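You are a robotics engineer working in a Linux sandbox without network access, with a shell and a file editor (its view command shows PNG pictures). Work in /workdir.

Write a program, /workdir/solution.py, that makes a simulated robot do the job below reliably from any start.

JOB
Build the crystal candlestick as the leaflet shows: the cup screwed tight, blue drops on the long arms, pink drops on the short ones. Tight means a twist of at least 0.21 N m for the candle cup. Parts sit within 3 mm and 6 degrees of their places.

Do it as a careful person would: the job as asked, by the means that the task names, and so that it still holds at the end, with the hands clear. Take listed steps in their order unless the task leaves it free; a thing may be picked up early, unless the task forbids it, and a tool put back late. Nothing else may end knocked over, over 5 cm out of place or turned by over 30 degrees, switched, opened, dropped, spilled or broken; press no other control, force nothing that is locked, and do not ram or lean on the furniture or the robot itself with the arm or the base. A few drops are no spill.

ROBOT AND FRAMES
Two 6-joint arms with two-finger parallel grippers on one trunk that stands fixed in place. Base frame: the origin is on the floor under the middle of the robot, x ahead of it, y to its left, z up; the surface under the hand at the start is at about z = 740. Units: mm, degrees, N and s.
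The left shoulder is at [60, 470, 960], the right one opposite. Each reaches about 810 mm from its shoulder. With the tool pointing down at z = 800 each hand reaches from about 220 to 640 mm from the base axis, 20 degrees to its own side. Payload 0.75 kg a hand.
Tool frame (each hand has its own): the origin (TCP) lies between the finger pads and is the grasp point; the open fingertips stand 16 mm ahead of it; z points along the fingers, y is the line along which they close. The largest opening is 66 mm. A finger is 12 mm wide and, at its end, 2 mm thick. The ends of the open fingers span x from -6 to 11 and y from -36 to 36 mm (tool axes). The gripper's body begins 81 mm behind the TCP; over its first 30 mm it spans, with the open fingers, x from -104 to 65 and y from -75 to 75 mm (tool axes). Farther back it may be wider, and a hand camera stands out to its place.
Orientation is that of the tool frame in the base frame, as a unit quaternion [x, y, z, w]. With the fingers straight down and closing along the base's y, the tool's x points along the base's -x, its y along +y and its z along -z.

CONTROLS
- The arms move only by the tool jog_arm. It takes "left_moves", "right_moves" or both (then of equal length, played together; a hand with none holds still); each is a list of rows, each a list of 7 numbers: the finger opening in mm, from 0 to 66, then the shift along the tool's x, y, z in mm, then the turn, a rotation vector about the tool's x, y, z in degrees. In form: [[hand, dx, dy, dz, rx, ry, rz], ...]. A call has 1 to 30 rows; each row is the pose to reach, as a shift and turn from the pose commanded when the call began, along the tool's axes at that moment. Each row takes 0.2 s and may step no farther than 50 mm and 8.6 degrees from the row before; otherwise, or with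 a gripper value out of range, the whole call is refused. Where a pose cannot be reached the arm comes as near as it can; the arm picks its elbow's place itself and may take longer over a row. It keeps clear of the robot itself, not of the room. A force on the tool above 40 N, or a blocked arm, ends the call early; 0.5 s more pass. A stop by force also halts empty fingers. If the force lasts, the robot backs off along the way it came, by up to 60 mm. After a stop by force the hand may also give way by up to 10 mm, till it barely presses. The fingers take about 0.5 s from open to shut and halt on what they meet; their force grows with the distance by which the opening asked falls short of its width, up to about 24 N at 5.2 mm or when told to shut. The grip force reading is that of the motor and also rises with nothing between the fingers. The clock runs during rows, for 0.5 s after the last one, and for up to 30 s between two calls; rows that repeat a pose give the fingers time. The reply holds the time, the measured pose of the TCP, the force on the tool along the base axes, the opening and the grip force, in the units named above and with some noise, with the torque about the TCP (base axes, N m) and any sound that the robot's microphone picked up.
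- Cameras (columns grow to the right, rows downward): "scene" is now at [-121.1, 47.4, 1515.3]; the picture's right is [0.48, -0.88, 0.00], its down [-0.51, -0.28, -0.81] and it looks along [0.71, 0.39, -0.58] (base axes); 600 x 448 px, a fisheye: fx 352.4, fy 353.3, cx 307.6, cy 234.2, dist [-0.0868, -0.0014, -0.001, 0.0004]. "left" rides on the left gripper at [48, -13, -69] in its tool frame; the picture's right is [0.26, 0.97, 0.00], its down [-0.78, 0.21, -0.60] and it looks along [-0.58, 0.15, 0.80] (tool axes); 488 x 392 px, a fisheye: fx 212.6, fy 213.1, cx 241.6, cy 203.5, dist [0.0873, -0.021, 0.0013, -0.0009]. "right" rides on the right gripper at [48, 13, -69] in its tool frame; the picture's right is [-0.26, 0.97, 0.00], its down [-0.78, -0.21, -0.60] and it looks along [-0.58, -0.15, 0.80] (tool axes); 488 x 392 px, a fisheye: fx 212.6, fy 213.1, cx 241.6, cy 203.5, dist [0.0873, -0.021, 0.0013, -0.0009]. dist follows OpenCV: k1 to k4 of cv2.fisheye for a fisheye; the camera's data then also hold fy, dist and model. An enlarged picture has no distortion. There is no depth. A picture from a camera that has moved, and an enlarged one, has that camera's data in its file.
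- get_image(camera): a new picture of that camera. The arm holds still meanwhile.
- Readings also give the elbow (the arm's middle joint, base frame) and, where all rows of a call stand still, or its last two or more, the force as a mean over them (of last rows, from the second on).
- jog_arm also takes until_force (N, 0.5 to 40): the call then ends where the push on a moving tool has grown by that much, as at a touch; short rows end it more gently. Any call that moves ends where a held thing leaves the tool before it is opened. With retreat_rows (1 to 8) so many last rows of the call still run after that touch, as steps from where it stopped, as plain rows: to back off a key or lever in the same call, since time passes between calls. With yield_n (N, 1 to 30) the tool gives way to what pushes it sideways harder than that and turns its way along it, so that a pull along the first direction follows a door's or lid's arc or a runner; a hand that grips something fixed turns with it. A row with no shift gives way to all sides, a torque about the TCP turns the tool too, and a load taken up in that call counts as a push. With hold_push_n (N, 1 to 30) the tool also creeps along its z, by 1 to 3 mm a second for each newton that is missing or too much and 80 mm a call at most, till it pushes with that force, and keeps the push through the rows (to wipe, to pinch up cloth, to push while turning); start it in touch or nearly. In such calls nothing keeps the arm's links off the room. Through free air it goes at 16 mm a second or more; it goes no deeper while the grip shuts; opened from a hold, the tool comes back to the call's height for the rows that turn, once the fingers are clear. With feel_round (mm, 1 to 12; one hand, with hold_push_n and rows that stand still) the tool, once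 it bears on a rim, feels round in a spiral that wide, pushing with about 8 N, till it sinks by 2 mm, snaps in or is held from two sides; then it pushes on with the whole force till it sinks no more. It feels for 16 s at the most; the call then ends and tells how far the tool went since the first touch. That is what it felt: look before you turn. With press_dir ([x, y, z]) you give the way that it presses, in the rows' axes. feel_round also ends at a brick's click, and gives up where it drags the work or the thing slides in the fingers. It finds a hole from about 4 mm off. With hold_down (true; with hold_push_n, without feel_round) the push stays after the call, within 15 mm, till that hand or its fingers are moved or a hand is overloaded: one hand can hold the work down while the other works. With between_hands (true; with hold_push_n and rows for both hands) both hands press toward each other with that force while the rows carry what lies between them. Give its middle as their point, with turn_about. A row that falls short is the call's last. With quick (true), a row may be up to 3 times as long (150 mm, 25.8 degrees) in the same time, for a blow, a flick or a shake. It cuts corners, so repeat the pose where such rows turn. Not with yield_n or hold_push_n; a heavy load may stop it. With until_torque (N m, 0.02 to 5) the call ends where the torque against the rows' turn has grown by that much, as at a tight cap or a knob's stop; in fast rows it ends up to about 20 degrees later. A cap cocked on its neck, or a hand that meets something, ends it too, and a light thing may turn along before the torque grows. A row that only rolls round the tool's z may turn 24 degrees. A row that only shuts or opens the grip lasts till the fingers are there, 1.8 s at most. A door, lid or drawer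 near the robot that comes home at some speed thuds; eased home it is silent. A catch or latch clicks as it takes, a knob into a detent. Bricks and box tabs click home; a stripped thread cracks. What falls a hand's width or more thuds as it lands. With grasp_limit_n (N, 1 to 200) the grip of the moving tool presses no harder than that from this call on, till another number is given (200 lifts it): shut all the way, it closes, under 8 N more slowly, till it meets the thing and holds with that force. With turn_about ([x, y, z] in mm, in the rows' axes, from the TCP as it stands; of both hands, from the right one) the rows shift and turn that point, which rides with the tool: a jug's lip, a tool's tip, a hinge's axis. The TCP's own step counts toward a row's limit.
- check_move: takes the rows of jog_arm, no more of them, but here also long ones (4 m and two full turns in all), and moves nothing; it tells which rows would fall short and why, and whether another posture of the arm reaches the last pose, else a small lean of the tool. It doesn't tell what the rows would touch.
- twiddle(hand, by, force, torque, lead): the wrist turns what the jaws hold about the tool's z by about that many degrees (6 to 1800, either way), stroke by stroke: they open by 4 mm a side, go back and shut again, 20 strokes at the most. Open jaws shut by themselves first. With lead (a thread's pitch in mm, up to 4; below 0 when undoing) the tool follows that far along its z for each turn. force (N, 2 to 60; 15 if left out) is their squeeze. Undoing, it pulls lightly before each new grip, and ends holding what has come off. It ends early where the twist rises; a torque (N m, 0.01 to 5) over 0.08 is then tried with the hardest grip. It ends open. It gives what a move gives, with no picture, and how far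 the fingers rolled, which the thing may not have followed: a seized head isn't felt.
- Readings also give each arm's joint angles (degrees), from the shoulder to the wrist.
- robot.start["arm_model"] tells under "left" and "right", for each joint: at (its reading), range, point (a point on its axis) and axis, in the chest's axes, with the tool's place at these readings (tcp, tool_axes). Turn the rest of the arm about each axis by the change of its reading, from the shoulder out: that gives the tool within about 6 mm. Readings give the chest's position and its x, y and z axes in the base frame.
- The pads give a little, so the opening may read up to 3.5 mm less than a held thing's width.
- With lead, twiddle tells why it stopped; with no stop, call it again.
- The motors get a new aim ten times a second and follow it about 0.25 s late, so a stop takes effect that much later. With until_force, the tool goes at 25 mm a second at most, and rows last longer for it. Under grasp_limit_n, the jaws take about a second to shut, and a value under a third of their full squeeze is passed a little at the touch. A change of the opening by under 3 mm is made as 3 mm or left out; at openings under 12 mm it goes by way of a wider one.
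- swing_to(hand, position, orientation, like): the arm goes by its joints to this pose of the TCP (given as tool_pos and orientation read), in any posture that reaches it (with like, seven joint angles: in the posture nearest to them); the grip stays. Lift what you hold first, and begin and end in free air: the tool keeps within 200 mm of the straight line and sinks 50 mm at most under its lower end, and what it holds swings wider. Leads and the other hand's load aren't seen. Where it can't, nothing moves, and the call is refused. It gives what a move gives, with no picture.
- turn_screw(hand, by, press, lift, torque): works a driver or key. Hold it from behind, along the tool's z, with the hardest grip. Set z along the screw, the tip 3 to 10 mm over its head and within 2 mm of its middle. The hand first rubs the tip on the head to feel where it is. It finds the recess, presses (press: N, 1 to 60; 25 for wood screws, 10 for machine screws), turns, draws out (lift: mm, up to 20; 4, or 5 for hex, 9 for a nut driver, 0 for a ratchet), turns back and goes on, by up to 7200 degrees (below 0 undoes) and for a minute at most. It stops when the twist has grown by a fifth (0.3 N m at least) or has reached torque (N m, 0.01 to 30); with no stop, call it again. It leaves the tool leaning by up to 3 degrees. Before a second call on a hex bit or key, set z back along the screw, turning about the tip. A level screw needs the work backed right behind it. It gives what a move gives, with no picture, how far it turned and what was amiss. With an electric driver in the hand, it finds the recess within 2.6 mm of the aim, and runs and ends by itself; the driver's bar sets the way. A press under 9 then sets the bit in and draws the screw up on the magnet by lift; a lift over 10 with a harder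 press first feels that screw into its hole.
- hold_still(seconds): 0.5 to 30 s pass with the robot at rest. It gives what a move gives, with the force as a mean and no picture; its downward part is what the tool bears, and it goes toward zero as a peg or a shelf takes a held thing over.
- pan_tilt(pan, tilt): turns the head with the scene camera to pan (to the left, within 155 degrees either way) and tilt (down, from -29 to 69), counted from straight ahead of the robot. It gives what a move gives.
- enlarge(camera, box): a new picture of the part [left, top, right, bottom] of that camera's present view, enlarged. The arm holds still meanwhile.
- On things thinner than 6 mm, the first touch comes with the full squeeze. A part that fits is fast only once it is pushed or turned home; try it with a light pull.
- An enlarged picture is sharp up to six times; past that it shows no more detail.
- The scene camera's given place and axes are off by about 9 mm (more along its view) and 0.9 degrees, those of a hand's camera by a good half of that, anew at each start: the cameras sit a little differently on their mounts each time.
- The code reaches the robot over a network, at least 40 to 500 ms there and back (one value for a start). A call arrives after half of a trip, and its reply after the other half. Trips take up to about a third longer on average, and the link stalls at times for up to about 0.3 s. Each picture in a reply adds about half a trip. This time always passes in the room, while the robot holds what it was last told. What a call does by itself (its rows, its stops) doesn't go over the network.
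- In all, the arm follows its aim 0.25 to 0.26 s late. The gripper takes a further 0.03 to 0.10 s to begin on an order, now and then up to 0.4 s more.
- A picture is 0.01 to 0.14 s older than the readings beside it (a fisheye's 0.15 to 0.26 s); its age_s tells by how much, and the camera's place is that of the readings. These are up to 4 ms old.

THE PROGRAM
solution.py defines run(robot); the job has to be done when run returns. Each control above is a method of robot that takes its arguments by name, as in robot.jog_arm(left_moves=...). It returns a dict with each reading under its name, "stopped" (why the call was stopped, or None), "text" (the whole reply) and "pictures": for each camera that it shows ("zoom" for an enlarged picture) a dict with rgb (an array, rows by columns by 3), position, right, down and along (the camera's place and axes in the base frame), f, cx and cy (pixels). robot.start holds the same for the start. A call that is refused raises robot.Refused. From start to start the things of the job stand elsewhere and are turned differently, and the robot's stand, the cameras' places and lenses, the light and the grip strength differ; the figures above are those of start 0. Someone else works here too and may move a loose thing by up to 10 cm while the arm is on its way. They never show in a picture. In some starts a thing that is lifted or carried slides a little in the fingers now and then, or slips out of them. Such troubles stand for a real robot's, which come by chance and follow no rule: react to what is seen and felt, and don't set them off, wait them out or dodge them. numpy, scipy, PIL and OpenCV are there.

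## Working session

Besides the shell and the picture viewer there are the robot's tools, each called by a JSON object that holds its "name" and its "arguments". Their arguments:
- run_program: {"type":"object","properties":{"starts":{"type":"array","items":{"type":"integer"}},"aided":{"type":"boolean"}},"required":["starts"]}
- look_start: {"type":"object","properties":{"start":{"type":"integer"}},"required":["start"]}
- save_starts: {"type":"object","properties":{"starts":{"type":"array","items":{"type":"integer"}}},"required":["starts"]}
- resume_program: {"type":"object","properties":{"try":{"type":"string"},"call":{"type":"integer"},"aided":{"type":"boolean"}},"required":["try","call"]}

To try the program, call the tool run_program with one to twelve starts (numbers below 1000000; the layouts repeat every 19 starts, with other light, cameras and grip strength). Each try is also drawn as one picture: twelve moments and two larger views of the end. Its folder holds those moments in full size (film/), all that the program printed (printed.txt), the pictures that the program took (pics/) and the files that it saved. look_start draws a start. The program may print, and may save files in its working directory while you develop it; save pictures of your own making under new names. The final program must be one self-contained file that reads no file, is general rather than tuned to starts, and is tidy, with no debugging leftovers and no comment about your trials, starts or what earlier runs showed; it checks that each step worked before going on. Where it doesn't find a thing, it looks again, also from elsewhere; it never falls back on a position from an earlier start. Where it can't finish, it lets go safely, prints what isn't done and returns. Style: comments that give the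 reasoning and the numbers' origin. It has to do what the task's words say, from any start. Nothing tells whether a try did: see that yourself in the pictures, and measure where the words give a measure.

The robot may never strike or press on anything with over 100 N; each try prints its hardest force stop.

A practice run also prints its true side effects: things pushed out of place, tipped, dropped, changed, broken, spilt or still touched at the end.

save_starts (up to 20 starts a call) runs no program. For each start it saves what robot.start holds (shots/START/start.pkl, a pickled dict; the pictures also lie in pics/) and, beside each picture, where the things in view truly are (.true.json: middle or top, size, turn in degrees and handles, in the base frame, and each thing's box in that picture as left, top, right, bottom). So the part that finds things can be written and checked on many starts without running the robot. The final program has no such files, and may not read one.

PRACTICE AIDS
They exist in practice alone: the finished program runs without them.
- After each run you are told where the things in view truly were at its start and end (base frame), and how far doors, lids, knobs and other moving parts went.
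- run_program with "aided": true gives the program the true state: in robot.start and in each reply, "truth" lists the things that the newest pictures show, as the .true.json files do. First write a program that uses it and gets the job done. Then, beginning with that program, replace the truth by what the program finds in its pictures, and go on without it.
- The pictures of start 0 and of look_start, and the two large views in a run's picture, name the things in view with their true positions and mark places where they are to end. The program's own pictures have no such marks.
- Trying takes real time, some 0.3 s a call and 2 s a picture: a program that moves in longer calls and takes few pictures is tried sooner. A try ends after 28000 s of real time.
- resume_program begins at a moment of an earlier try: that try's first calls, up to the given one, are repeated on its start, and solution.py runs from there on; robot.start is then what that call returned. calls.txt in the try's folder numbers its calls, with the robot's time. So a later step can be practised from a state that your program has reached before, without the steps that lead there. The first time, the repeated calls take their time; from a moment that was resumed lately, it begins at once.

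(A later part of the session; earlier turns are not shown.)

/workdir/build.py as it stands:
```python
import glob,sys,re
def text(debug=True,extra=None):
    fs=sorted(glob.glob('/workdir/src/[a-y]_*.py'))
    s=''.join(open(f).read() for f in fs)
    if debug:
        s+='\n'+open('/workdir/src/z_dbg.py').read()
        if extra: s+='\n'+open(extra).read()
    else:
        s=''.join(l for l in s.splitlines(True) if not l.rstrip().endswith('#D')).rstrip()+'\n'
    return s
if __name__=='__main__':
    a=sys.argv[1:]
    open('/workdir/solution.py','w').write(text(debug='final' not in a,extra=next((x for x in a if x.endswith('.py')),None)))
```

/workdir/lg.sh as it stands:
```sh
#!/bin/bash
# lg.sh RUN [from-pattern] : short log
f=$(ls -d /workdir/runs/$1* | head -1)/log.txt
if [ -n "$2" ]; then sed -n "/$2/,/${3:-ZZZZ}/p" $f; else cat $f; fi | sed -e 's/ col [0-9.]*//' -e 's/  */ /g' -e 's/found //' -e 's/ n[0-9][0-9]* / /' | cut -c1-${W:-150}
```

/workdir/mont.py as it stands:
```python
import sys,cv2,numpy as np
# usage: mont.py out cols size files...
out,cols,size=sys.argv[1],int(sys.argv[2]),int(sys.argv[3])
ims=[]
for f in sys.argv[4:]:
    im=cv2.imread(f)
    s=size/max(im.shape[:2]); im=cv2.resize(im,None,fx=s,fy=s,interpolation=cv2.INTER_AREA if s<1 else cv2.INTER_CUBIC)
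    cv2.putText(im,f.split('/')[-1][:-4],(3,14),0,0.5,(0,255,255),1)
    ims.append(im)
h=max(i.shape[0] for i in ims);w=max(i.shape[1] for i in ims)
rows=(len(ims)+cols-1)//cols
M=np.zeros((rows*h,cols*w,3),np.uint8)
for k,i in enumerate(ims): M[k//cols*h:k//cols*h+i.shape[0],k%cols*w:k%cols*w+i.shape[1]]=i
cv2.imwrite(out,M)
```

View /workdir/runs/022_start0/film.png

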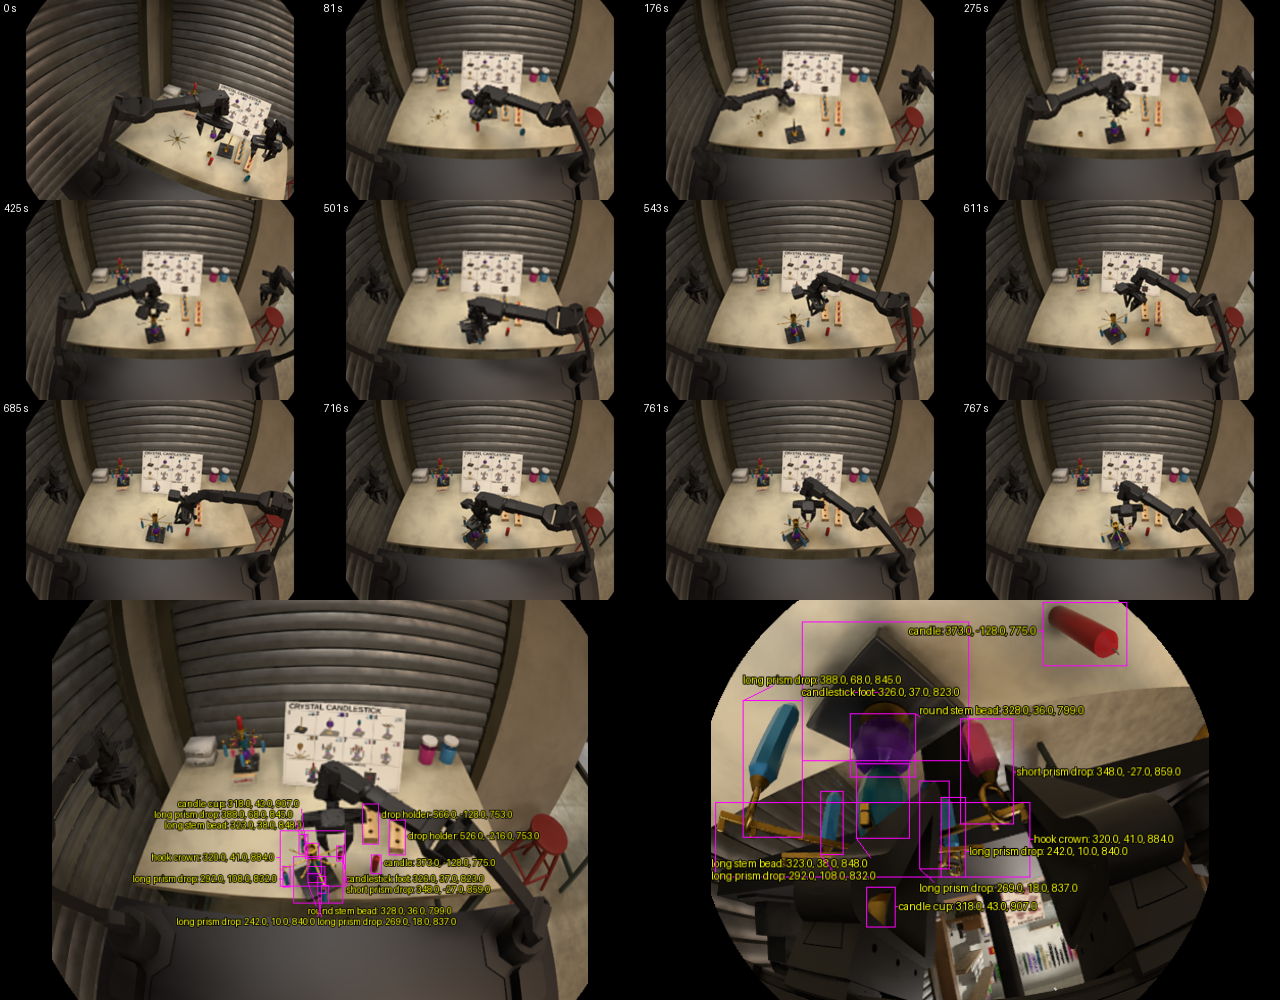

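```bash
cd /workdir && W=140 ./lg.sh 022_start0 "hang blue drop 1" | grep -v settled
```

```text
== call 308 t 479 MARK hang blue drop 1 7
== call 308 t 479 MARK drop cost 0.5 hook 4 None
== call 308 t 479 take blue right tilt 0.0
 fit#93 right blue 0.83 mah 1.2 [-0.4 -1.1 2.4 0.9 0.1 0.6] err [ 0.1 -3.4 -0.1] yaw -0 tilt 1/0
 fit#94 right blue 0.77 mah 2.1 [ 0.3 -0.2 1.9 -0.3 0.3 -0. ] err [ 0.3 -3.3 -0.1] yaw -0 tilt 1/0
 fit#95 right blue 0.76 mah 1.8 [ 0. -0.5 1.3 -0.2 0.1 0. ] err [ 0.2 -3.3 -0.1] yaw -0 tilt 1/0
 width 18.9
 fit#96 right blue 0.78 mah 6.9 [-0.4 0.3 -0. -0.1 -1. -0.3] err [ 1.2 -2.7 -0.2] yaw -0 tilt 1/2
 fit#97 right crown 0.99 mah 2.8 [ 1.2 1.1 1.4 0. -1.8 2.5] err [ 1.7 -3.7 -0.2] yaw 0 tilt 0/0
 fit#98 right crown 0.96 mah 2.6 [ 0. -0.1 -0.4 0. 0.4 -0. ] err [ 1.4 -3.8 -0.2] yaw 0 tilt 0/0
 before TRUE r-L 8.6 off -2.0 ringz 4.0 yaw -1 tilt 1/0
 threaded TRUE r-L -9.5 off -0.3 ringz 4.0 yaw -1 tilt 1/0
 lowered TRUE r-L -9.3 off 0.7 ringz -4.0 yaw -1 tilt 1/0
 released TRUE r-L -9.5 off -0.3 ringz -5.0 yaw -1 tilt 2/0
 fit#99 right blue 0.79 mah 4.1 [-1. 0.3 0.5 -0.3 -2.1 -1.2] err [ 0.5 -3.7 -0.2] yaw 0 tilt 3/2
== call 332 t 513 MARK hang blue drop 2 8
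== call 332 t 513 MARK drop cost 0.7 hook 6 None
== call 332 t 513 take blue right tilt 10.0
 fit#100 right blue 0.81 mah 0.5 [-0. -0.3 2.2 -0.5 -0.4 0.1] err [ 0.6 -3.8 -0.1] yaw -0 tilt 1/0
 fit#101 right blue 0.82 mah 2.7 [ 0.2 -0.8 1.2 -0. 0.1 -0.2] err [ 0.4 -3.6 -0.1] yaw -0 tilt 0/0
 fit#102 right blue 0.87 mah 13.5 [-0.1 0.2 0.8 0.3 0.5 0.5] err [ 0.4 -3.8 -0.1] yaw -0 tilt 0/0
 width 18.9
 fit#103 right blue 0.80 mah 1.9 [ 0.4 2.2 -1.3 2. -0.1 -0.5] err [-1. -1.8 -3.3] yaw 1 tilt 2/1
 fit#104 right crown 0.88 mah 0.9 [ 1.7 0.5 1.3 -0.1 -0.1 0.1] err [-0.1 -3.3 -0.3] yaw 0 tilt 0/0
 fit#105 right crown 0.91 mah 3.6 [ 0.3 0.4 0.3 -0.2 0.3 0. ] err [-0.2 -3.1 -0.3] yaw 0 tilt 0/0
 before TRUE r-L 10.4 off 0.6 ringz 7.0 yaw -2 tilt 1/0
 threaded TRUE r-L -7.3 off 0.2 ringz 6.0 yaw -1 tilt 1/0
 lowered TRUE r-L -7.6 off -0.8 ringz -1.0 yaw -1 tilt 1/0
 released TRUE r-L -7.1 off 1.1 ringz -5.0 yaw -1 tilt 3/0
 fit#106 right blue 0.85 mah 10.6 [-1.7 0.4 -6.8 -1. -3.9 -0.8] err [-0.7 -3.8 0.2] yaw -2 tilt 4/3
== call 355 t 543 MARK hang blue drop 3 9
== call 355 t 543 turn by 75.0
 fit#107 left crown 0.84 mah 1.2 [-0.7 0.3 1.3 -0.2 0. -0. ] err [-0. -4.3 -0.3] yaw 0 tilt 0/0
 fit#108 left crown 0.92 mah 4.0 [ 0.4 0.3 0.8 0. 2.4 -3.2] err [ 0.5 -4. -0.3] yaw 4 tilt 0/0
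 fit#109 left crown 0.82 mah 0.4 [ 1.8 0.2 0.1 -0. 0.2 -0. ] err [-0.7 -4.5 -0.3] yaw 0 tilt 0/0
== call 371 t 574 MARK drop cost 1.1 hook 0 None
== call 371 t 574 take blue right tilt 20.0
 fit#110 right blue 0.89 mah 2.5 [ 1. -0.9 2.1 0.5 0.6 1.3] err [ 0.5 -3.8 -0.1] yaw -0 tilt 1/0
 fit#111 right blue 0.83 mah 0.3 [ 0.1 -0.5 1.6 0. -0. 0.1] err [ 0.6 -3.7 -0.1] yaw -0 tilt 1/0
 fit#112 right blue 0.87 mah 1.2 [-0.2 -0.2 0.6 -0.1 0. -0.1] err [ 0.6 -3.9 -0.1] yaw -0 tilt 1/0
 width 18.9
 fit#113 right blue 0.80 mah 8.1 [-0.5 -0.4 0.8 0.5 -0.6 -0.9] err [-1.3 -3.7 -0.5] yaw 0 tilt 1/2
 fit#114 right crown 0.82 mah 0.2 [-0.6 0.1 0. -0.1 -0.1 0.1] err [-0.3 -4.4 -0.3] yaw 0 tilt 0/0
 fit#115 right crown 0.91 mah 1.3 [ 0.3 0.2 0.6 -0.1 0. -0.1] err [-0.6 -4.2 -0.3] yaw 0 tilt 0/0
 before TRUE r-L 10.6 off -1.1 ringz 3.0 yaw -1 tilt 1/0
 threaded TRUE r-L -7.4 off -1.0 ringz 4.0 yaw -1 tilt 2/0
 lowered TRUE r-L -7.4 off -1.0 ringz -5.0 yaw -1 tilt 1/0
 released TRUE r-L -6.3 off 0.7 ringz -5.0 yaw -1 tilt 3/0
 fit#116 right blue 0.87 mah 8.2 [-1.7 0.3 -3.4 -0.7 -0.1 -3.6] err [-1. -4.4 0.3] yaw 2 tilt 3/3
== call 395 t 611 MARK hang blue drop 4 10
== call 395 t 611 turn by 90.0
 fit#117 left crown 0.82 mah 0.6 [-0.1 -0.1 0.8 -0.1 0.1 -0. ] err [-0.4 -4.5 -0.3] yaw 0 tilt 0/0
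 fit#118 left crown 0.94 mah 3.5 [ 0.7 -0.7 0.8 -0.1 1.9 -2.6] err [-1. -3.9 -0.3] yaw 4 tilt 0/0
 call {} STOP: stopped in row 15 (left hand): the held thing left the tool; the commanded pose is now the measured one F [2.0, -1.1, 2.5] T 
 fit#119 left crown 0.60 mah 6.4 REJECTED [-1.5 7.5 5.9 -0. -0.9 1.4] 
 fit#120 left crown 0.77 mah 5.3 [-1.5 7.4 5.6 -0.2 -3.8 5.4] err [-1.4 -2.9 -0.3] yaw -0 tilt 0/0
 fit#121 left crown 0.76 mah 14.1 [-1.5 7.5 5.6 -0.4 -9.8 13.4] err [-1.4 -2.9 -0.3] yaw 0 tilt 0/0
 fit#122 left crown 0.58 mah 16.4 REJECTED [ -1.7 7.4 6. 0.4 11.1 -14.6] 
 fit#123 left crown 0.58 mah 6.3 REJECTED [-1.6 7.4 6. 0.2 5.1 -6.6] 
 fit#124 left crown 0.58 mah 3.7 REJECTED [-1.6 7.4 6. -0. -0.9 1.4] 
 fit#125 left crown 0.58 mah 8.8 REJECTED [-1.6 7.5 6.1 -0.2 -6.9 9.4] 
 fit#126 left crown 0.13 mah 2.1 REJECTED [-2.9 -5.3 -3.9 -0.1 -1.3 1.8] 
 fit#127 left crown 0.77 mah 10.6 [ -1.5 7.7 5.7 0.3 8.2 -10.7] err [-1.4 -2.9 -0.3] yaw -0 tilt 0/0
 fit#128 left crown 0.77 mah 4.2 [-1.5 7.7 5.8 0.1 2.2 -2.7] err [-1.4 -2.9 -0.3] yaw -0 tilt 0/0
 fit#129 left crown 0.77 mah 0.4 [-0. 0.4 0.5 -0.1 -0. 0.4] err [-1.4 -3.3 -0.3] yaw -0 tilt 0/0
== call 413 t 645 MARK drop cost 1.2 hook 2 None
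== call 413 t 645 take blue right tilt 30.0
 fit#130 right blue 0.87 mah 2.4 [ 1.1 -0.2 1.6 -0.6 0.4 1.3] err [ 0.8 -3.5 -0.1] yaw -0 tilt 1/0
 fit#131 right blue 0.79 mah 1.0 [-0.2 -0.4 0.7 -0.3 0. 0.1] err [ 0.7 -3.6 -0.1] yaw -0 tilt 1/0
 fit#132 right blue 0.77 mah 0.4 [-0. -0.1 0.9 -0. 0. -0. ] err [ 0.8 -3.7 -0.1] yaw -0 tilt 1/0
 width 18.9
 fit#133 right blue 0.82 mah 10.1 [-0.5 0.1 0.4 -0.1 -0.1 -1.2] err [-1.5 -3.1 -0. ] yaw 0 tilt 1/2
 fit#134 right crown 0.91 mah 0.9 [-0.6 0.8 1. 0. -0.1 -0.2] err [-0.5 -2.4 -0.3] yaw -0 tilt 0/0
 fit#135 right crown 0.85 mah 3.7 [ 0.1 0.3 -0.8 -0. -0. -0.1] err [-0.7 -2.9 -0.2] yaw -0 tilt 0/0
 before TRUE r-L 11.2 off -0.1 ringz 4.0 yaw -2 tilt 1/0
 threaded TRUE r-L -6.2 off 1.2 ringz 4.0 yaw -1 tilt 2/0
 lowered TRUE r-L -7.1 off 0.0 ringz -5.0 yaw -1 tilt 1/0
 released TRUE r-L 0.2 off -0.8 ringz -4.0 yaw 3 tilt 7/0
 fit#136 right blue 0.65 mah 10.5 [-0.5 -1.8 -4.7 2. 3.6 -0.3] err [ 0.1 1.8 -3.1] yaw -0 tilt 2/7
== call 441 t 685 MARK hang pink drop 1 11
== call 441 t 685 MARK drop cost 0.4 hook 1 None
== call 441 t 685 take pink right tilt 0.0
 fit#137 right pink 0.74 mah 0.2 [-1.2 0.6 -0.5 -0.2 -0.1 0.2] err [ 0.3 -3.8 0.1] yaw -0 tilt 0/0
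 fit#138 right pink 0.75 mah 0.6 [ 0.2 0.1 0.2 -0.2 -0. 0.1] err [ 0.4 -3.7 0.1] yaw -0 tilt 0/0
 fit#139 right pink 0.78 mah 1.1 [-0.1 -0.1 0.7 -0.1 0.1 0.1] err [ 0.3 -3.8 0.1] yaw -0 tilt 0/0
 width 18.9
 fit#140 right pink 0.69 mah 3.4 [ 0.1 0.3 2.1 -1.3 0.5 -0.7] err [-0.8 -2.3 -1. ] yaw 0 tilt 1/4
 fit#141 right crown 0.23 mah 11.5 REJECTED [-5.2 -5.8 -3.3 0.1 2.1 -3. ] 
 fit#142 right crown 0.21 mah 3.5 REJECTED [ 0.4 -6.3 -4.5 -0. -3.3 4.4] 
 fit#143 right crown 0.16 mah 3.1 REJECTED [ 2.5 -2.7 -2.6 -0.1 4.4 -6. ] 
 fit#144 right crown 0.21 mah 0.9 REJECTED [ 2.3 -2.6 -2.5 0. -0.3 0.3] 
 fit#145 right crown 0.23 mah 5.2 REJECTED [ 7. -7. -5.6 -0.2 0.2 -0.3] 
 fit#146 right crown 0.72 mah 34.8 [ 14. -18.8 -13.3 -0. 8. -11. ] err [ 1.2 -3.2 -0.2] yaw -45 tilt 0/0
 fit#147 right crown 0.15 mah 3.2 REJECTED [ 4.6 -0.2 -0.2 -0. 4.6 -6.3] 
 fit#148 right crown 0.17 mah 1.7 REJECTED [ 2.3 -3.4 -3.2 -0. 1.8 -2.6] 
 fit#149 right crown 0.14 mah 1.1 REJECTED [ 0.3 -2.9 -2.2 0. -2.2 3. ] 
 fit#150 right crown 0.17 mah 3.6 REJECTED [ 0.8 -6.7 -4.7 0. 2.9 -4. ] 
 fit#151 right crown 0.71 mah 0.6 [ 0.6 -1.2 -0.6 -0.1 0.4 -0.6] err [ 0.2 -3.2 -0.2] yaw -44 tilt 0/0
 fit#152 right crown 1.00 mah 2.5 [-0.2 0.5 1.1 -0.1 -0.1 0.2] err [ 0.7 -3. -0.3] yaw -45 tilt 0/0
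 before TRUE r-L 12.1 off 8.3 ringz 15.0 yaw 0 tilt 13/1
 threaded TRUE r-L 246.2 off -96.5 ringz -72.0 yaw -13 tilt 0/0
 lowered TRUE r-L 246.2 off -96.5 ringz -72.0 yaw -13 tilt 0/0
 released TRUE r-L 246.2 off -96.5 ringz -72.0 yaw -13 tilt 0/0
 fit#153 right pink 0.70 mah 4.2 [ 0.1 -2.5 -4. -1. -1.8 0.1] err [-196.8 218.9 66.8] yaw -34 tilt 2/0
== call 470 t 720 MARK hang pink drop 2 12
== call 470 t 720 MARK drop cost 1.9 hook 3 None
== call 470 t 720 take pink right tilt 20.0
 fit#154 right pink 0.87 mah 1.6 [-0.4 0. 1.3 -0.3 0.8 1. ] err [-0. -3.6 0.1] yaw 0 tilt 1/0
 fit#155 right pink 0.84 mah 0.9 [-0.2 -0.2 0.3 0.2 0. 0.1] err [-0.1 -3.7 0. ] yaw -0 tilt 1/0
 fit#156 right pink 0.81 mah 0.5 [ 0.2 -0. 0.4 0. 0. 0. ] err [-0.1 -3.6 0. ] yaw 0 tilt 1/0
 width 18.9
 fit#157 right pink 0.75 mah 7.3 [-0.2 0.3 0.5 -0.2 -0.7 -1.1] err [-0.9 -4.2 -0.7] yaw -0 tilt 1/3
 fit#158 right crown 0.62 mah 2.3 REJECTED [ 0.8 -0.8 -2.5 0. -0.8 0.5] 
 fit#159 right crown 0.76 mah 2.1 [ 1.2 -0.3 0.3 -0.3 -4.6 3.3] err [-0.4 -3.9 -0.2] yaw -0 tilt 0/0
 fit#160 right crown 0.75 mah 10.4 [ 1.3 -0.3 0.6 -1.4 -13.1 9. ] err [-0.6 -3.8 -0.3] yaw -0 tilt 0/0
 fit#161 right crown 0.63 mah 14.4 REJECTED [ 1.1 -0.6 -1.7 1.8 15.3 -10.6] 
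 fit#162 right crown 0.62 mah 4.0 REJECTED [ 1.2 -0.7 -1.8 0.9 7.2 -5. ] 
 fit#163 right crown 0.61 mah 1.8 REJECTED [ 1. -0.7 -2.3 0.1 -0.7 0.4] 
 fit#164 right crown 0.63 mah 6.3 REJECTED [ 1.1 -0.8 -2.4 -0.9 -8.9 6. ] 
 fit#165 right crown 0.38 mah 6.9 REJECTED [ 2.6 2.5 3.6 1.1 9.8 -6.9] 
 fit#166 right crown 0.75 mah 7.9 [ 1.4 -0.4 -0.1 1.4 11.7 -7.9] err [-0.2 -4. -0.3] yaw -0 tilt 0/0
 fit#167 right crown 0.77 mah 0.9 [ 1.4 -0.5 -0.3 0.5 3.6 -2.3] err [-0.1 -4.1 -0.2] yaw -0 tilt 0/0
 fit#168 right crown 0.77 mah 0.1 [ 0.1 -0.1 0.1 0.1 0.2 -0.1] err [-0.2 -4.1 -0.2] yaw -0 tilt 0/0
 fit#169 right crown 0.23 mah 11.3 REJECTED [ 0.2 -2.5 -0.3 0.2 0.2 0.4] 
 before TRUE r-L 8.5 off -5.3 ringz -3.0 yaw 5 tilt 8/0
 threaded TRUE r-L 7.1 off -4.4 ringz -4.0 yaw 3 tilt 8/0
 lowered TRUE r-L 8.5 off -4.1 ringz -4.0 yaw -11 tilt 4/0
 released TRUE r-L 5.7 off -8.3 ringz 9.0 yaw 16 tilt 5/7
 fit#170 right pink 0.26 mah 3.8 REJECTED [ 0.6 1.3 4.2 4.8 -2.5 -0.2] 
== call 505 t 767 SETBACK the pink drop is not seen on its hook
```

```bash
cd /workdir && W=140 ./lg.sh 022_start5 "hang blue drop 2" | grep -v "settled\|right blue"; echo; W=140 ./lg.sh 022_start4 "hang blue drop 1" | grep -v "settled\|before\|threaded"; grep -n "left the tool" runs/022*/log.txt | cut -c1-400
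```

```text
== call 346 t 560 MARK hang blue drop 2 8
== call 346 t 560 MARK drop cost 1.0 hook 6 None
== call 346 t 560 take blue right tilt 20.0
 width 18.7
 fit#112 right crown 0.88 mah 0.3 [ 1.2 0.1 0.9 0. -0. 0. ] err [ 0.2 1. -0.1] yaw 0 tilt 0/0
 fit#113 right crown 0.92 mah 0.9 [ 0. -0. 0.3 -0.1 0.1 -0. ] err [ 0.1 1.1 -0.1] yaw 0 tilt 0/0
 before TRUE r-L 10.0 off -1.2 ringz 4.0 yaw -2 tilt 1/0
 threaded TRUE r-L -8.7 off 0.4 ringz 4.0 yaw -2 tilt 1/0
 lowered TRUE r-L -7.8 off -0.1 ringz -5.0 yaw -2 tilt 2/0
 released TRUE r-L -7.8 off -0.1 ringz -5.0 yaw -2 tilt 1/0
== call 372 t 593 MARK hang blue drop 3 9
== call 372 t 593 turn by 135.0
 fit#115 left crown 0.78 mah 0.6 [ 0.4 -0.1 0.7 -0.1 0.2 -0.1] err [ 0.5 1.1 -0.1] yaw 0 tilt 0/0
 fit#116 left crown 0.85 mah 0.2 [-0.1 0.6 0.1 0. 0.3 -0.4] err [ 1.1 1.2 -0.1] yaw 1 tilt 0/0
 fit#117 left crown 0.58 mah 1.9 REJECTED [ 0.2 -1.3 -0.7 -0. -5.6 7.7] 
 fit#118 left crown 0.76 mah 8.3 [-0. -1.5 -0.8 -0.1 -8.6 11.8] err [-0.1 1.7 -0.1] yaw 0 tilt 0/0
 fit#119 left crown 0.57 mah 16.1 REJECTED [ -0. -1.4 -0.7 0. 12.1 -16.5] 
 fit#120 left crown 0.58 mah 4.3 REJECTED [ 0. -1.4 -0.8 0. 6.2 -8.4] 
 fit#121 left crown 0.57 mah 0.2 REJECTED [ 0.1 -1.4 -0.8 -0. 0.3 -0.4] 
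 fit#122 left crown 0.57 mah 3.6 REJECTED [ 0.1 -1.4 -0.7 -0.1 -5.6 7.7] 
 fit#123 left crown 0.57 mah 14.6 REJECTED [ 0.2 -1.4 -0.7 -0.1 -11.5 15.7] 
 fit#124 left crown 0.76 mah 9.2 [ -0. -1.3 -0.7 0. 9.1 -12.4] err [-0. 1.7 -0.1] yaw 0 tilt 0/0
 fit#125 left crown 0.76 mah 1.2 [ 0. -1.3 -0.9 0. 3.2 -4.4] err [-0. 1.7 -0.1] yaw 0 tilt 0/0
 fit#126 left crown 0.76 mah 0.9 [ 0.1 -1.4 -0.8 -0. -2.7 3.7] err [-0.1 1.7 -0.1] yaw 0 tilt 0/0
 fit#127 left crown 0.75 mah 0.2 [ 0. -0.3 0.3 -0. -0.4 0.6] err [-0. 1.7 -0.1] yaw 0 tilt 0/0
== call 389 t 630 MARK drop cost 0.7 hook 2 None
== call 389 t 630 take blue right tilt 10.0
 width 18.7
 fit#132 right crown 0.95 mah 0.9 [-0.3 -0.3 0.1 0.1 -0.4 -0. ] err [ 0.3 1.6 -0.1] yaw 0 tilt 0/0
 fit#133 right crown 0.87 mah 7.6 [ 0.2 0.4 -0.4 -0.1 0.1 -0.3] err [ 0.1 1.5 -0.1] yaw 0 tilt 0/0
 before TRUE r-L 8.7 off -1.3 ringz 4.0 yaw 0 tilt 1/0
 threaded TRUE r-L -8.4 off -1.2 ringz 4.0 yaw 0 tilt 1/0
 lowered TRUE r-L -8.4 off -1.2 ringz -5.0 yaw -1 tilt 1/0
 released TRUE r-L -7.7 off 0.7 ringz -5.0 yaw 0 tilt 3/0
== call 415 t 670 MARK hang blue drop 4 10
== call 415 t 670 MARK drop cost 0.7 hook 0 None
== call 415 t 670 take blue right tilt 10.0
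 width 18.7
 fit#139 right crown 0.89 mah 1.3 [-0. 0.8 1.5 -0.2 -0.3 -0.1] err [ 1.2 1.5 -0.1] yaw 0 tilt 0/0
 fit#140 right crown 0.89 mah 0.9 [-0.2 0. 0.3 -0.1 -0. 0. ] err [ 1.4 1.3 -0.1] yaw 0 tilt 0/0
 before TRUE r-L 9.6 off -1.7 ringz 5.0 yaw 0 tilt 1/0
 threaded TRUE r-L -8.7 off -2.1 ringz 4.0 yaw 0 tilt 1/0
 lowered TRUE r-L -8.0 off -0.2 ringz -3.0 yaw -1 tilt 1/0
 released TRUE r-L -15.8 off 1.7 ringz -4.0 yaw 0 tilt 7/0
== call 440 t 703 SETBACK the blue drop is not seen on its hook

== call 265 t 501 MARK hang blue drop 1 7
== call 265 t 501 MARK drop cost 0.2 hook 6 None
== call 265 t 501 take blue right tilt 0.0
 fit#89 right blue 0.80 mah 0.2 [ 0.1 0.8 -1.2 -0.1 0.5 -0.2] err [-0.5 -3.7 0. ] yaw 0 tilt 0/0
 fit#90 right blue 0.78 mah 4.0 [ 0.6 0.6 0.1 -0. -0. 0.2] err [-0.1 -3.5 0.1] yaw 0 tilt 1/0
 fit#91 right blue 0.76 mah 1.5 [-0. 0.1 0.6 0.1 -0.1 0.1] err [-0. -3.6 0.1] yaw -0 tilt 0/0
 width 18.7
 fit#92 right blue 0.67 mah 1.6 [ 0.2 1. -1. 0.6 0.2 0.4] err [ 0.2 -1.6 -1.5] yaw -0 tilt 1/0
 fit#93 right crown 0.98 mah 0.4 [ 0.3 0.7 1.2 0.1 -0.3 0.4] err [ 0. -2.7 0. ] yaw -0 tilt 0/0
 fit#94 right crown 0.85 mah 3.2 [ 0.1 -0.3 -1. -0.2 -0.1 -0.2] err [-0.4 -3.1 0. ] yaw -0 tilt 0/0
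 lowered TRUE r-L -6.1 off 1.0 ringz -2.0 yaw 0 tilt 1/0
 released TRUE r-L -6.1 off 1.0 ringz -5.0 yaw 0 tilt 1/0
 fit#95 right blue 0.72 mah 1.8 [-0.8 -1.5 -0.8 0.5 -0.1 -0.3] err [-1. -2.4 -0. ] yaw -0 tilt 0/1
== call 290 t 547 MARK hang blue drop 2 8
== call 290 t 547 MARK drop cost 1.0 hook 4 None
== call 290 t 547 take blue right tilt 0.0
 fit#96 right blue 0.80 mah 0.2 [ 0.2 1. -1.1 0.1 0.4 -0.1] err [-0.2 -4.1 0. ] yaw -0 tilt 0/0
 fit#97 right blue 0.79 mah 0.1 [ 0. 0.2 -0.5 -0. -0.1 0. ] err [-0.2 -4.1 0. ] yaw -0 tilt 0/0
 fit#98 right blue 0.81 mah 1.2 [-0.2 -0.1 0.5 -0. -0.1 0.1] err [-0.2 -4.2 0. ] yaw -0 tilt 0/0
 width 18.7
 fit#99 right blue 0.82 mah 1.0 [ 0.2 0.1 1. 0.5 0.5 -0.4] err [ 0.4 -3. -0.5] yaw 1 tilt 1/1
 fit#100 right crown 0.90 mah 1.1 [ 0.6 0.8 2. 0. -0.1 -0. ] err [ 0.6 -3.6 0. ] yaw -0 tilt 0/0
 fit#101 right crown 0.85 mah 2.9 [ 0.2 0.4 0.1 0.2 -0.1 0. ] err [ 0.8 -3.7 0. ] yaw -0 tilt 0/0
 lowered TRUE r-L -9.3 off 0.6 ringz -5.0 yaw -1 tilt 1/0
 released TRUE r-L -7.9 off 0.2 ringz -5.0 yaw -1 tilt 1/0
 fit#102 right blue 0.83 mah 0.8 [-0.5 -0.5 0.2 0.7 -0.9 0.1] err [ 0.7 -3.3 0. ] yaw 0 tilt 1/1
== call 318 t 595 MARK hang blue drop 3 9
== call 318 t 595 MARK drop cost 1.5 hook 0 None
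== call 318 t 595 take blue right tilt 10.0
 fit#103 right blue 0.86 mah 0.2 [ 0.1 -0.4 1.8 0. 0.6 -0.1] err [-0.4 -4.5 0. ] yaw 0 tilt 0/0
 fit#104 right blue 0.86 mah 0.7 [ 0.2 -0.2 0.9 -0.1 0. 0.1] err [-0.3 -4.4 0. ] yaw 0 tilt 0/0
 fit#105 right blue 0.87 mah 3.2 [-0.4 -0.2 0.5 -0.1 0.1 0.1] err [-0.4 -4.6 -0. ] yaw 0 tilt 0/0
 width 18.7
 fit#106 right blue 0.78 mah 1.8 [-0. -0.4 -0.9 0.8 0.5 -0.7] err [-1.1 -3.9 -0.6] yaw 1 tilt 1/1
 fit#107 right crown 0.74 mah 0.5 [ 0.5 0.7 1.4 -0.1 0. 0. ] err [-0.3 -3.4 0. ] yaw -0 tilt 0/0
 fit#108 right crown 0.89 mah 4.2 [ 0.3 0.8 0.5 -0.2 0. -0.1] err [-0.8 -3.2 0. ] yaw -0 tilt 0/0
 lowered TRUE r-L -7.5 off -0.7 ringz -4.0 yaw -2 tilt 1/0
 released TRUE r-L -7.0 off 0.6 ringz -4.0 yaw -1 tilt 3/0
 fit#109 right blue 0.78 mah 8.3 [-0.8 0.4 -4.5 -0.9 -4.5 -0.4] err [-0.6 -3.9 -0.2] yaw -2 tilt 3/3
== call 345 t 643 MARK hang blue drop 4 10
== call 345 t 643 turn by 105.0
 fit#110 left crown 0.81 mah 0.2 [-0.1 -0.3 0.4 -0. 0. -0. ] err [-0.8 -3.2 0. ] yaw -0 tilt 0/0
 fit#111 left crown 0.90 mah 0.1 [-0.2 0.3 0.1 0. -0.1 0.1] err [-0.4 -3.4 0. ] yaw -0 tilt 0/0
 fit#112 left crown 0.76 mah 1.3 [-0.9 1. 1.7 -0. 2.7 -3.3] err [-0.4 -2.2 0. ] yaw -0 tilt 0/0
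== call 360 t 684 MARK drop cost 1.4 hook 2 None
== call 360 t 684 take blue right tilt 30.0
 fit#113 right blue 0.91 mah 0.5 [-0.5 -0.2 0.9 -0.1 0.4 0.6] err [ 0.4 -4.5 -0. ] yaw -0 tilt 1/0
 fit#114 right blue 0.90 mah 0.9 [-0.2 -0.2 0.3 -0.2 -0.2 0. ] err [ 0.2 -4.6 -0. ] yaw -0 tilt 1/0
 fit#115 right blue 0.91 mah 1.5 [ 0.3 -0. -0.2 -0.1 -0.1 -0.1] err [ 0.3 -4.4 -0. ] yaw -0 tilt 1/0
 width 18.7
 fit#116 right blue 0.75 mah 11.6 [-0.7 -0.3 -0.4 2.4 -0.3 -1.2] err [-2. -2.6 -0.7] yaw -0 tilt 3/2
 fit#117 right crown 0.85 mah 0.6 [ 0.3 0.2 0.6 -0.2 0.1 0. ] err [-0.8 -2.1 -0. ] yaw -0 tilt 0/0
 fit#118 right crown 0.79 mah 2.6 [ 0.1 -0.4 0.1 0.1 -0. -0.1] err [-1.1 -2. -0. ] yaw -0 tilt 0/0
 lowered TRUE r-L -8.0 off -0.5 ringz -3.0 yaw -2 tilt 2/0
 released TRUE r-L -5.8 off -0.2 ringz -5.0 yaw -1 tilt 3/0
 fit#119 right blue 0.77 mah 9.1 [-1.2 -0.5 -5.4 0.6 0.4 -3.2] err [-1.4 -2.7 -1. ] yaw 2 tilt 3/3
== call 388 t 738 MARK hang pink drop 1 11
== call 388 t 738 MARK drop cost 0.5 hook 1 None
== call 388 t 738 take pink right tilt 0.0
 fit#120 right pink 0.79 mah 0.2 [-0.4 0.5 -0.9 0. 0.6 -0.1] err [-0.8 -3.7 0. ] yaw -0 tilt 0/0
 fit#121 right pink 0.81 mah 0.2 [ 0. 0.2 -0.6 -0. 0. 0.1] err [-0.8 -3.7 0. ] yaw -0 tilt 0/0
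 fit#122 right pink 0.75 mah 0.9 [ 0.1 0.1 0.4 -0. -0.1 0.2] err [-0.7 -3.7 0. ] yaw -0 tilt 1/0
 width 18.7
 fit#123 right pink 0.73 mah 3.5 [-0.2 0.4 -0.7 -0.6 -0.9 -0.1] err [-1.2 -2.3 -0.1] yaw -1 tilt 0/1
 fit#124 right crown 0.92 mah 1.0 [-0.4 0. 1. -0.1 -0.2 0.2] err [-0.2 -2.3 -0. ] yaw -0 tilt 0/0
 fit#125 right crown 0.95 mah 2.9 [-0.1 0.4 0.7 -0.2 -0.1 -0.2] err [-0.1 -1.9 -0.1] yaw -0 tilt 0/0
 lowered TRUE r-L -8.2 off -0.3 ringz -5.0 yaw 0 tilt 1/0
 released TRUE r-L -8.1 off 0.6 ringz -5.0 yaw 0 tilt 2/0
 fit#126 right pink 0.80 mah 3.2 [-0.7 0.9 -3.7 -0.5 -1.7 -1.9] err [-1.3 -2.6 0.9] yaw -1 tilt 3/2
== call 412 t 783 MARK hang pink drop 2 12
== call 412 t 783 MARK drop cost 0.6 hook 7 None
== call 412 t 783 take pink right tilt 0.0
 fit#127 right pink 0.77 mah 0.3 [-0.1 0.6 -1. 0.2 0.6 -0. ] err [-0.9 -4.5 0. ] yaw -0 tilt 0/0
 fit#128 right pink 0.82 mah 0.4 [-0.1 0.2 -0.5 -0.1 -0.1 0.1] err [-0.9 -4.6 0. ] yaw -0 tilt 0/0
 fit#129 right pink 0.77 mah 0.8 [ 0.1 0. 0.5 -0. -0.1 0.2] err [-0.9 -4.6 0. ] yaw -1 tilt 0/0
 width 18.7
 fit#130 right pink 0.34 mah 6.6 REJECTED [-1.3 -1. 0.3 -3.7 2.2 1.3] 
 fit#131 right pink 0.38 mah 8.2 REJECTED [ -0.5 4.6 -1.4 -10.3 2.8 3. ] 
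== call 423 t 807 SETBACK the pink does not sit in the fingers as it should
runs/022_start0/log.txt:242:      call {} STOP: stopped in row 15 (left hand): the held thing left the tool; the commanded pose is now the measured one F [2.0, -1.1, 2.5] T [-0.02, 0.08, 0.0] []
```

```bash
cd /workdir && python3 mont.py /tmp/m.png 3 420 runs/022_start4/f126.jpg runs/022_start4/f129.jpg runs/022_start4/f130.jpg runs/022_start0/f118.jpg runs/022_start0/f129.jpg runs/022_start0/f136.jpg runs/022_start0/f140.jpg runs/022_start0/f141.jpg runs/022_start3/f162.jpg
```

```text
(no output)
```

View /tmp/m.png

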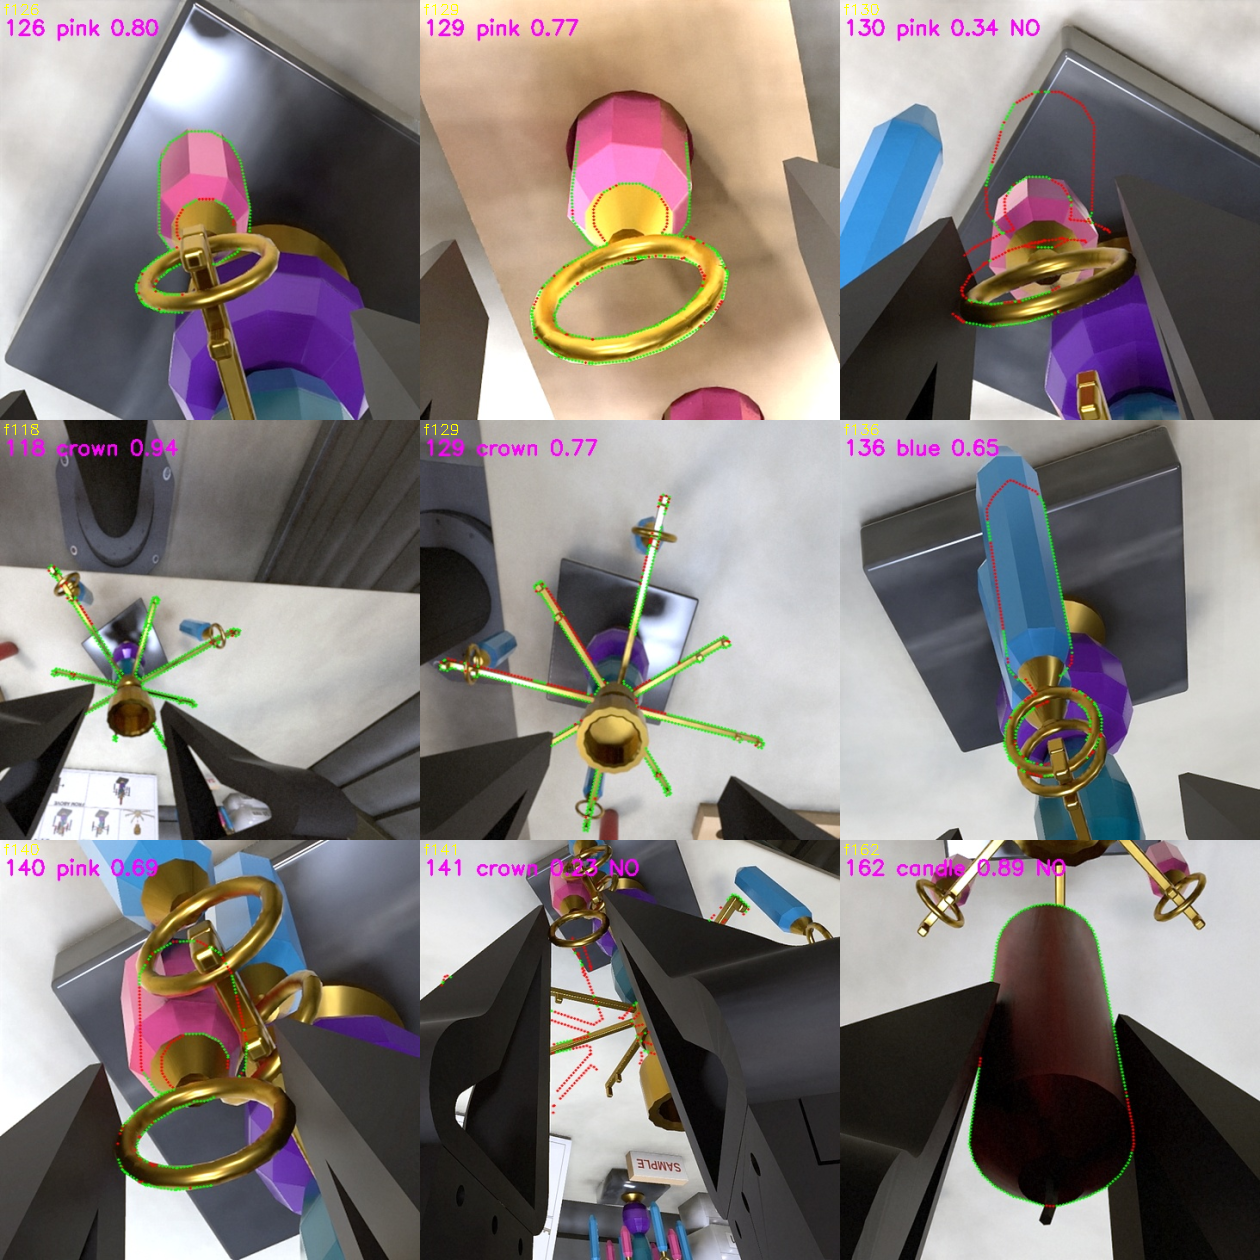

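View /workdir/runs/022_start4/film.png

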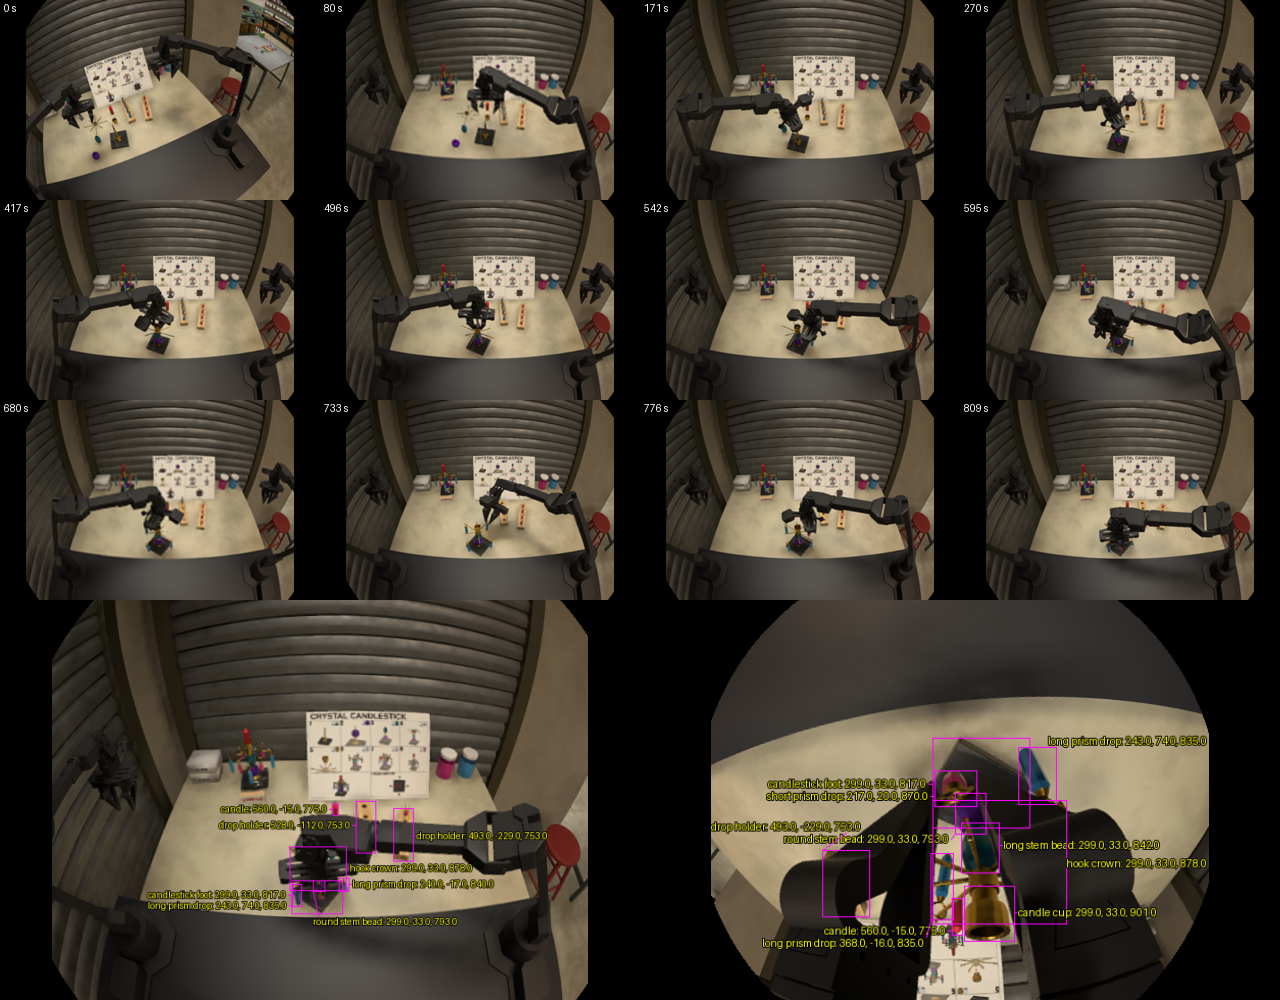

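```bash
cd /workdir && tail -16 runs/022_start4/calls.txt | cut -c1-260; ls runs/022_start4/ | grep -v "^f[0-9]" | tr '\n' ' '; cat dev/lib.py
```

```text
408 778.7 s get_image
409 780.6 s jog_arm
410 783.4 s jog_arm
411 783.9 s get_image
412 784.6 s enlarge
413 791.2 s jog_arm
414 791.6 s enlarge
415 794.4 s jog_arm
416 794.8 s enlarge
417 797.2 s jog_arm
418 797.7 s enlarge
419 799.8 s jog_arm
420 802.4 s jog_arm
421 807.4 s jog_arm
422 807.9 s enlarge
423 808.6 s enlarge
calls.txt ck0.pkl ck103.pkl ck123.pkl ck134.pkl ck153.pkl ck164.pkl ck181.pkl ck188.pkl ck251.pkl ck265.pkl ck290.pkl ck318.pkl ck345.pkl ck360.pkl ck388.pkl ck412.pkl ck57.pkl ck73.pkl ck93.pkl film film.png fits.pkl log.txt moves.pkl pics printed.txt solution.py import sys,pickle,json,time
sys.path.insert(0,'/workdir')
import build
open('/tmp/built.py','w').write(build.text())
exec(compile(build.text(),'/tmp/built.py','exec'))
np.set_printoptions(suppress=True,linewidth=170,precision=2)
def show(ims,cols=4,size=330,f='/tmp/a.png'):
    ims=[cv2.resize(i,(size,int(size*i.shape[0]/i.shape[1])),interpolation=cv2.INTER_AREA) for i in ims]
    h=max(i.shape[0] for i in ims); ims=[np.pad(i,((0,h-i.shape[0]),(0,0),(0,0))) for i in ims]
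    while len(ims)%cols: ims.append(ims[0]*0)
    cv2.imwrite(f,np.vstack([np.hstack(ims[i:i+cols]) for i in range(0,len(ims),cols)]))
KIND={'candlestick foot':'foot','round stem bead':'round bead','long stem bead':'long bead','hook crown':'crown','candle':'candle','long prism drop':'blue','short prism drop':'pink','candle cup':'cup','drop holder':'holder'}
def true_things(n):
    d=json.load(open('/workdir/shots/%d/pics/000_scene.true.json'%n)); d=d if isinstance(d,list) else d['things']
    return [(KIND[t['name']],upright([t['centre'][0],t['centre'][1],t['foot_top_z'][0]],(t['yaw']+(90 if t['name']=='drop holder' else 0))*DEG)) for t in d if t['name'] in KIND]
```

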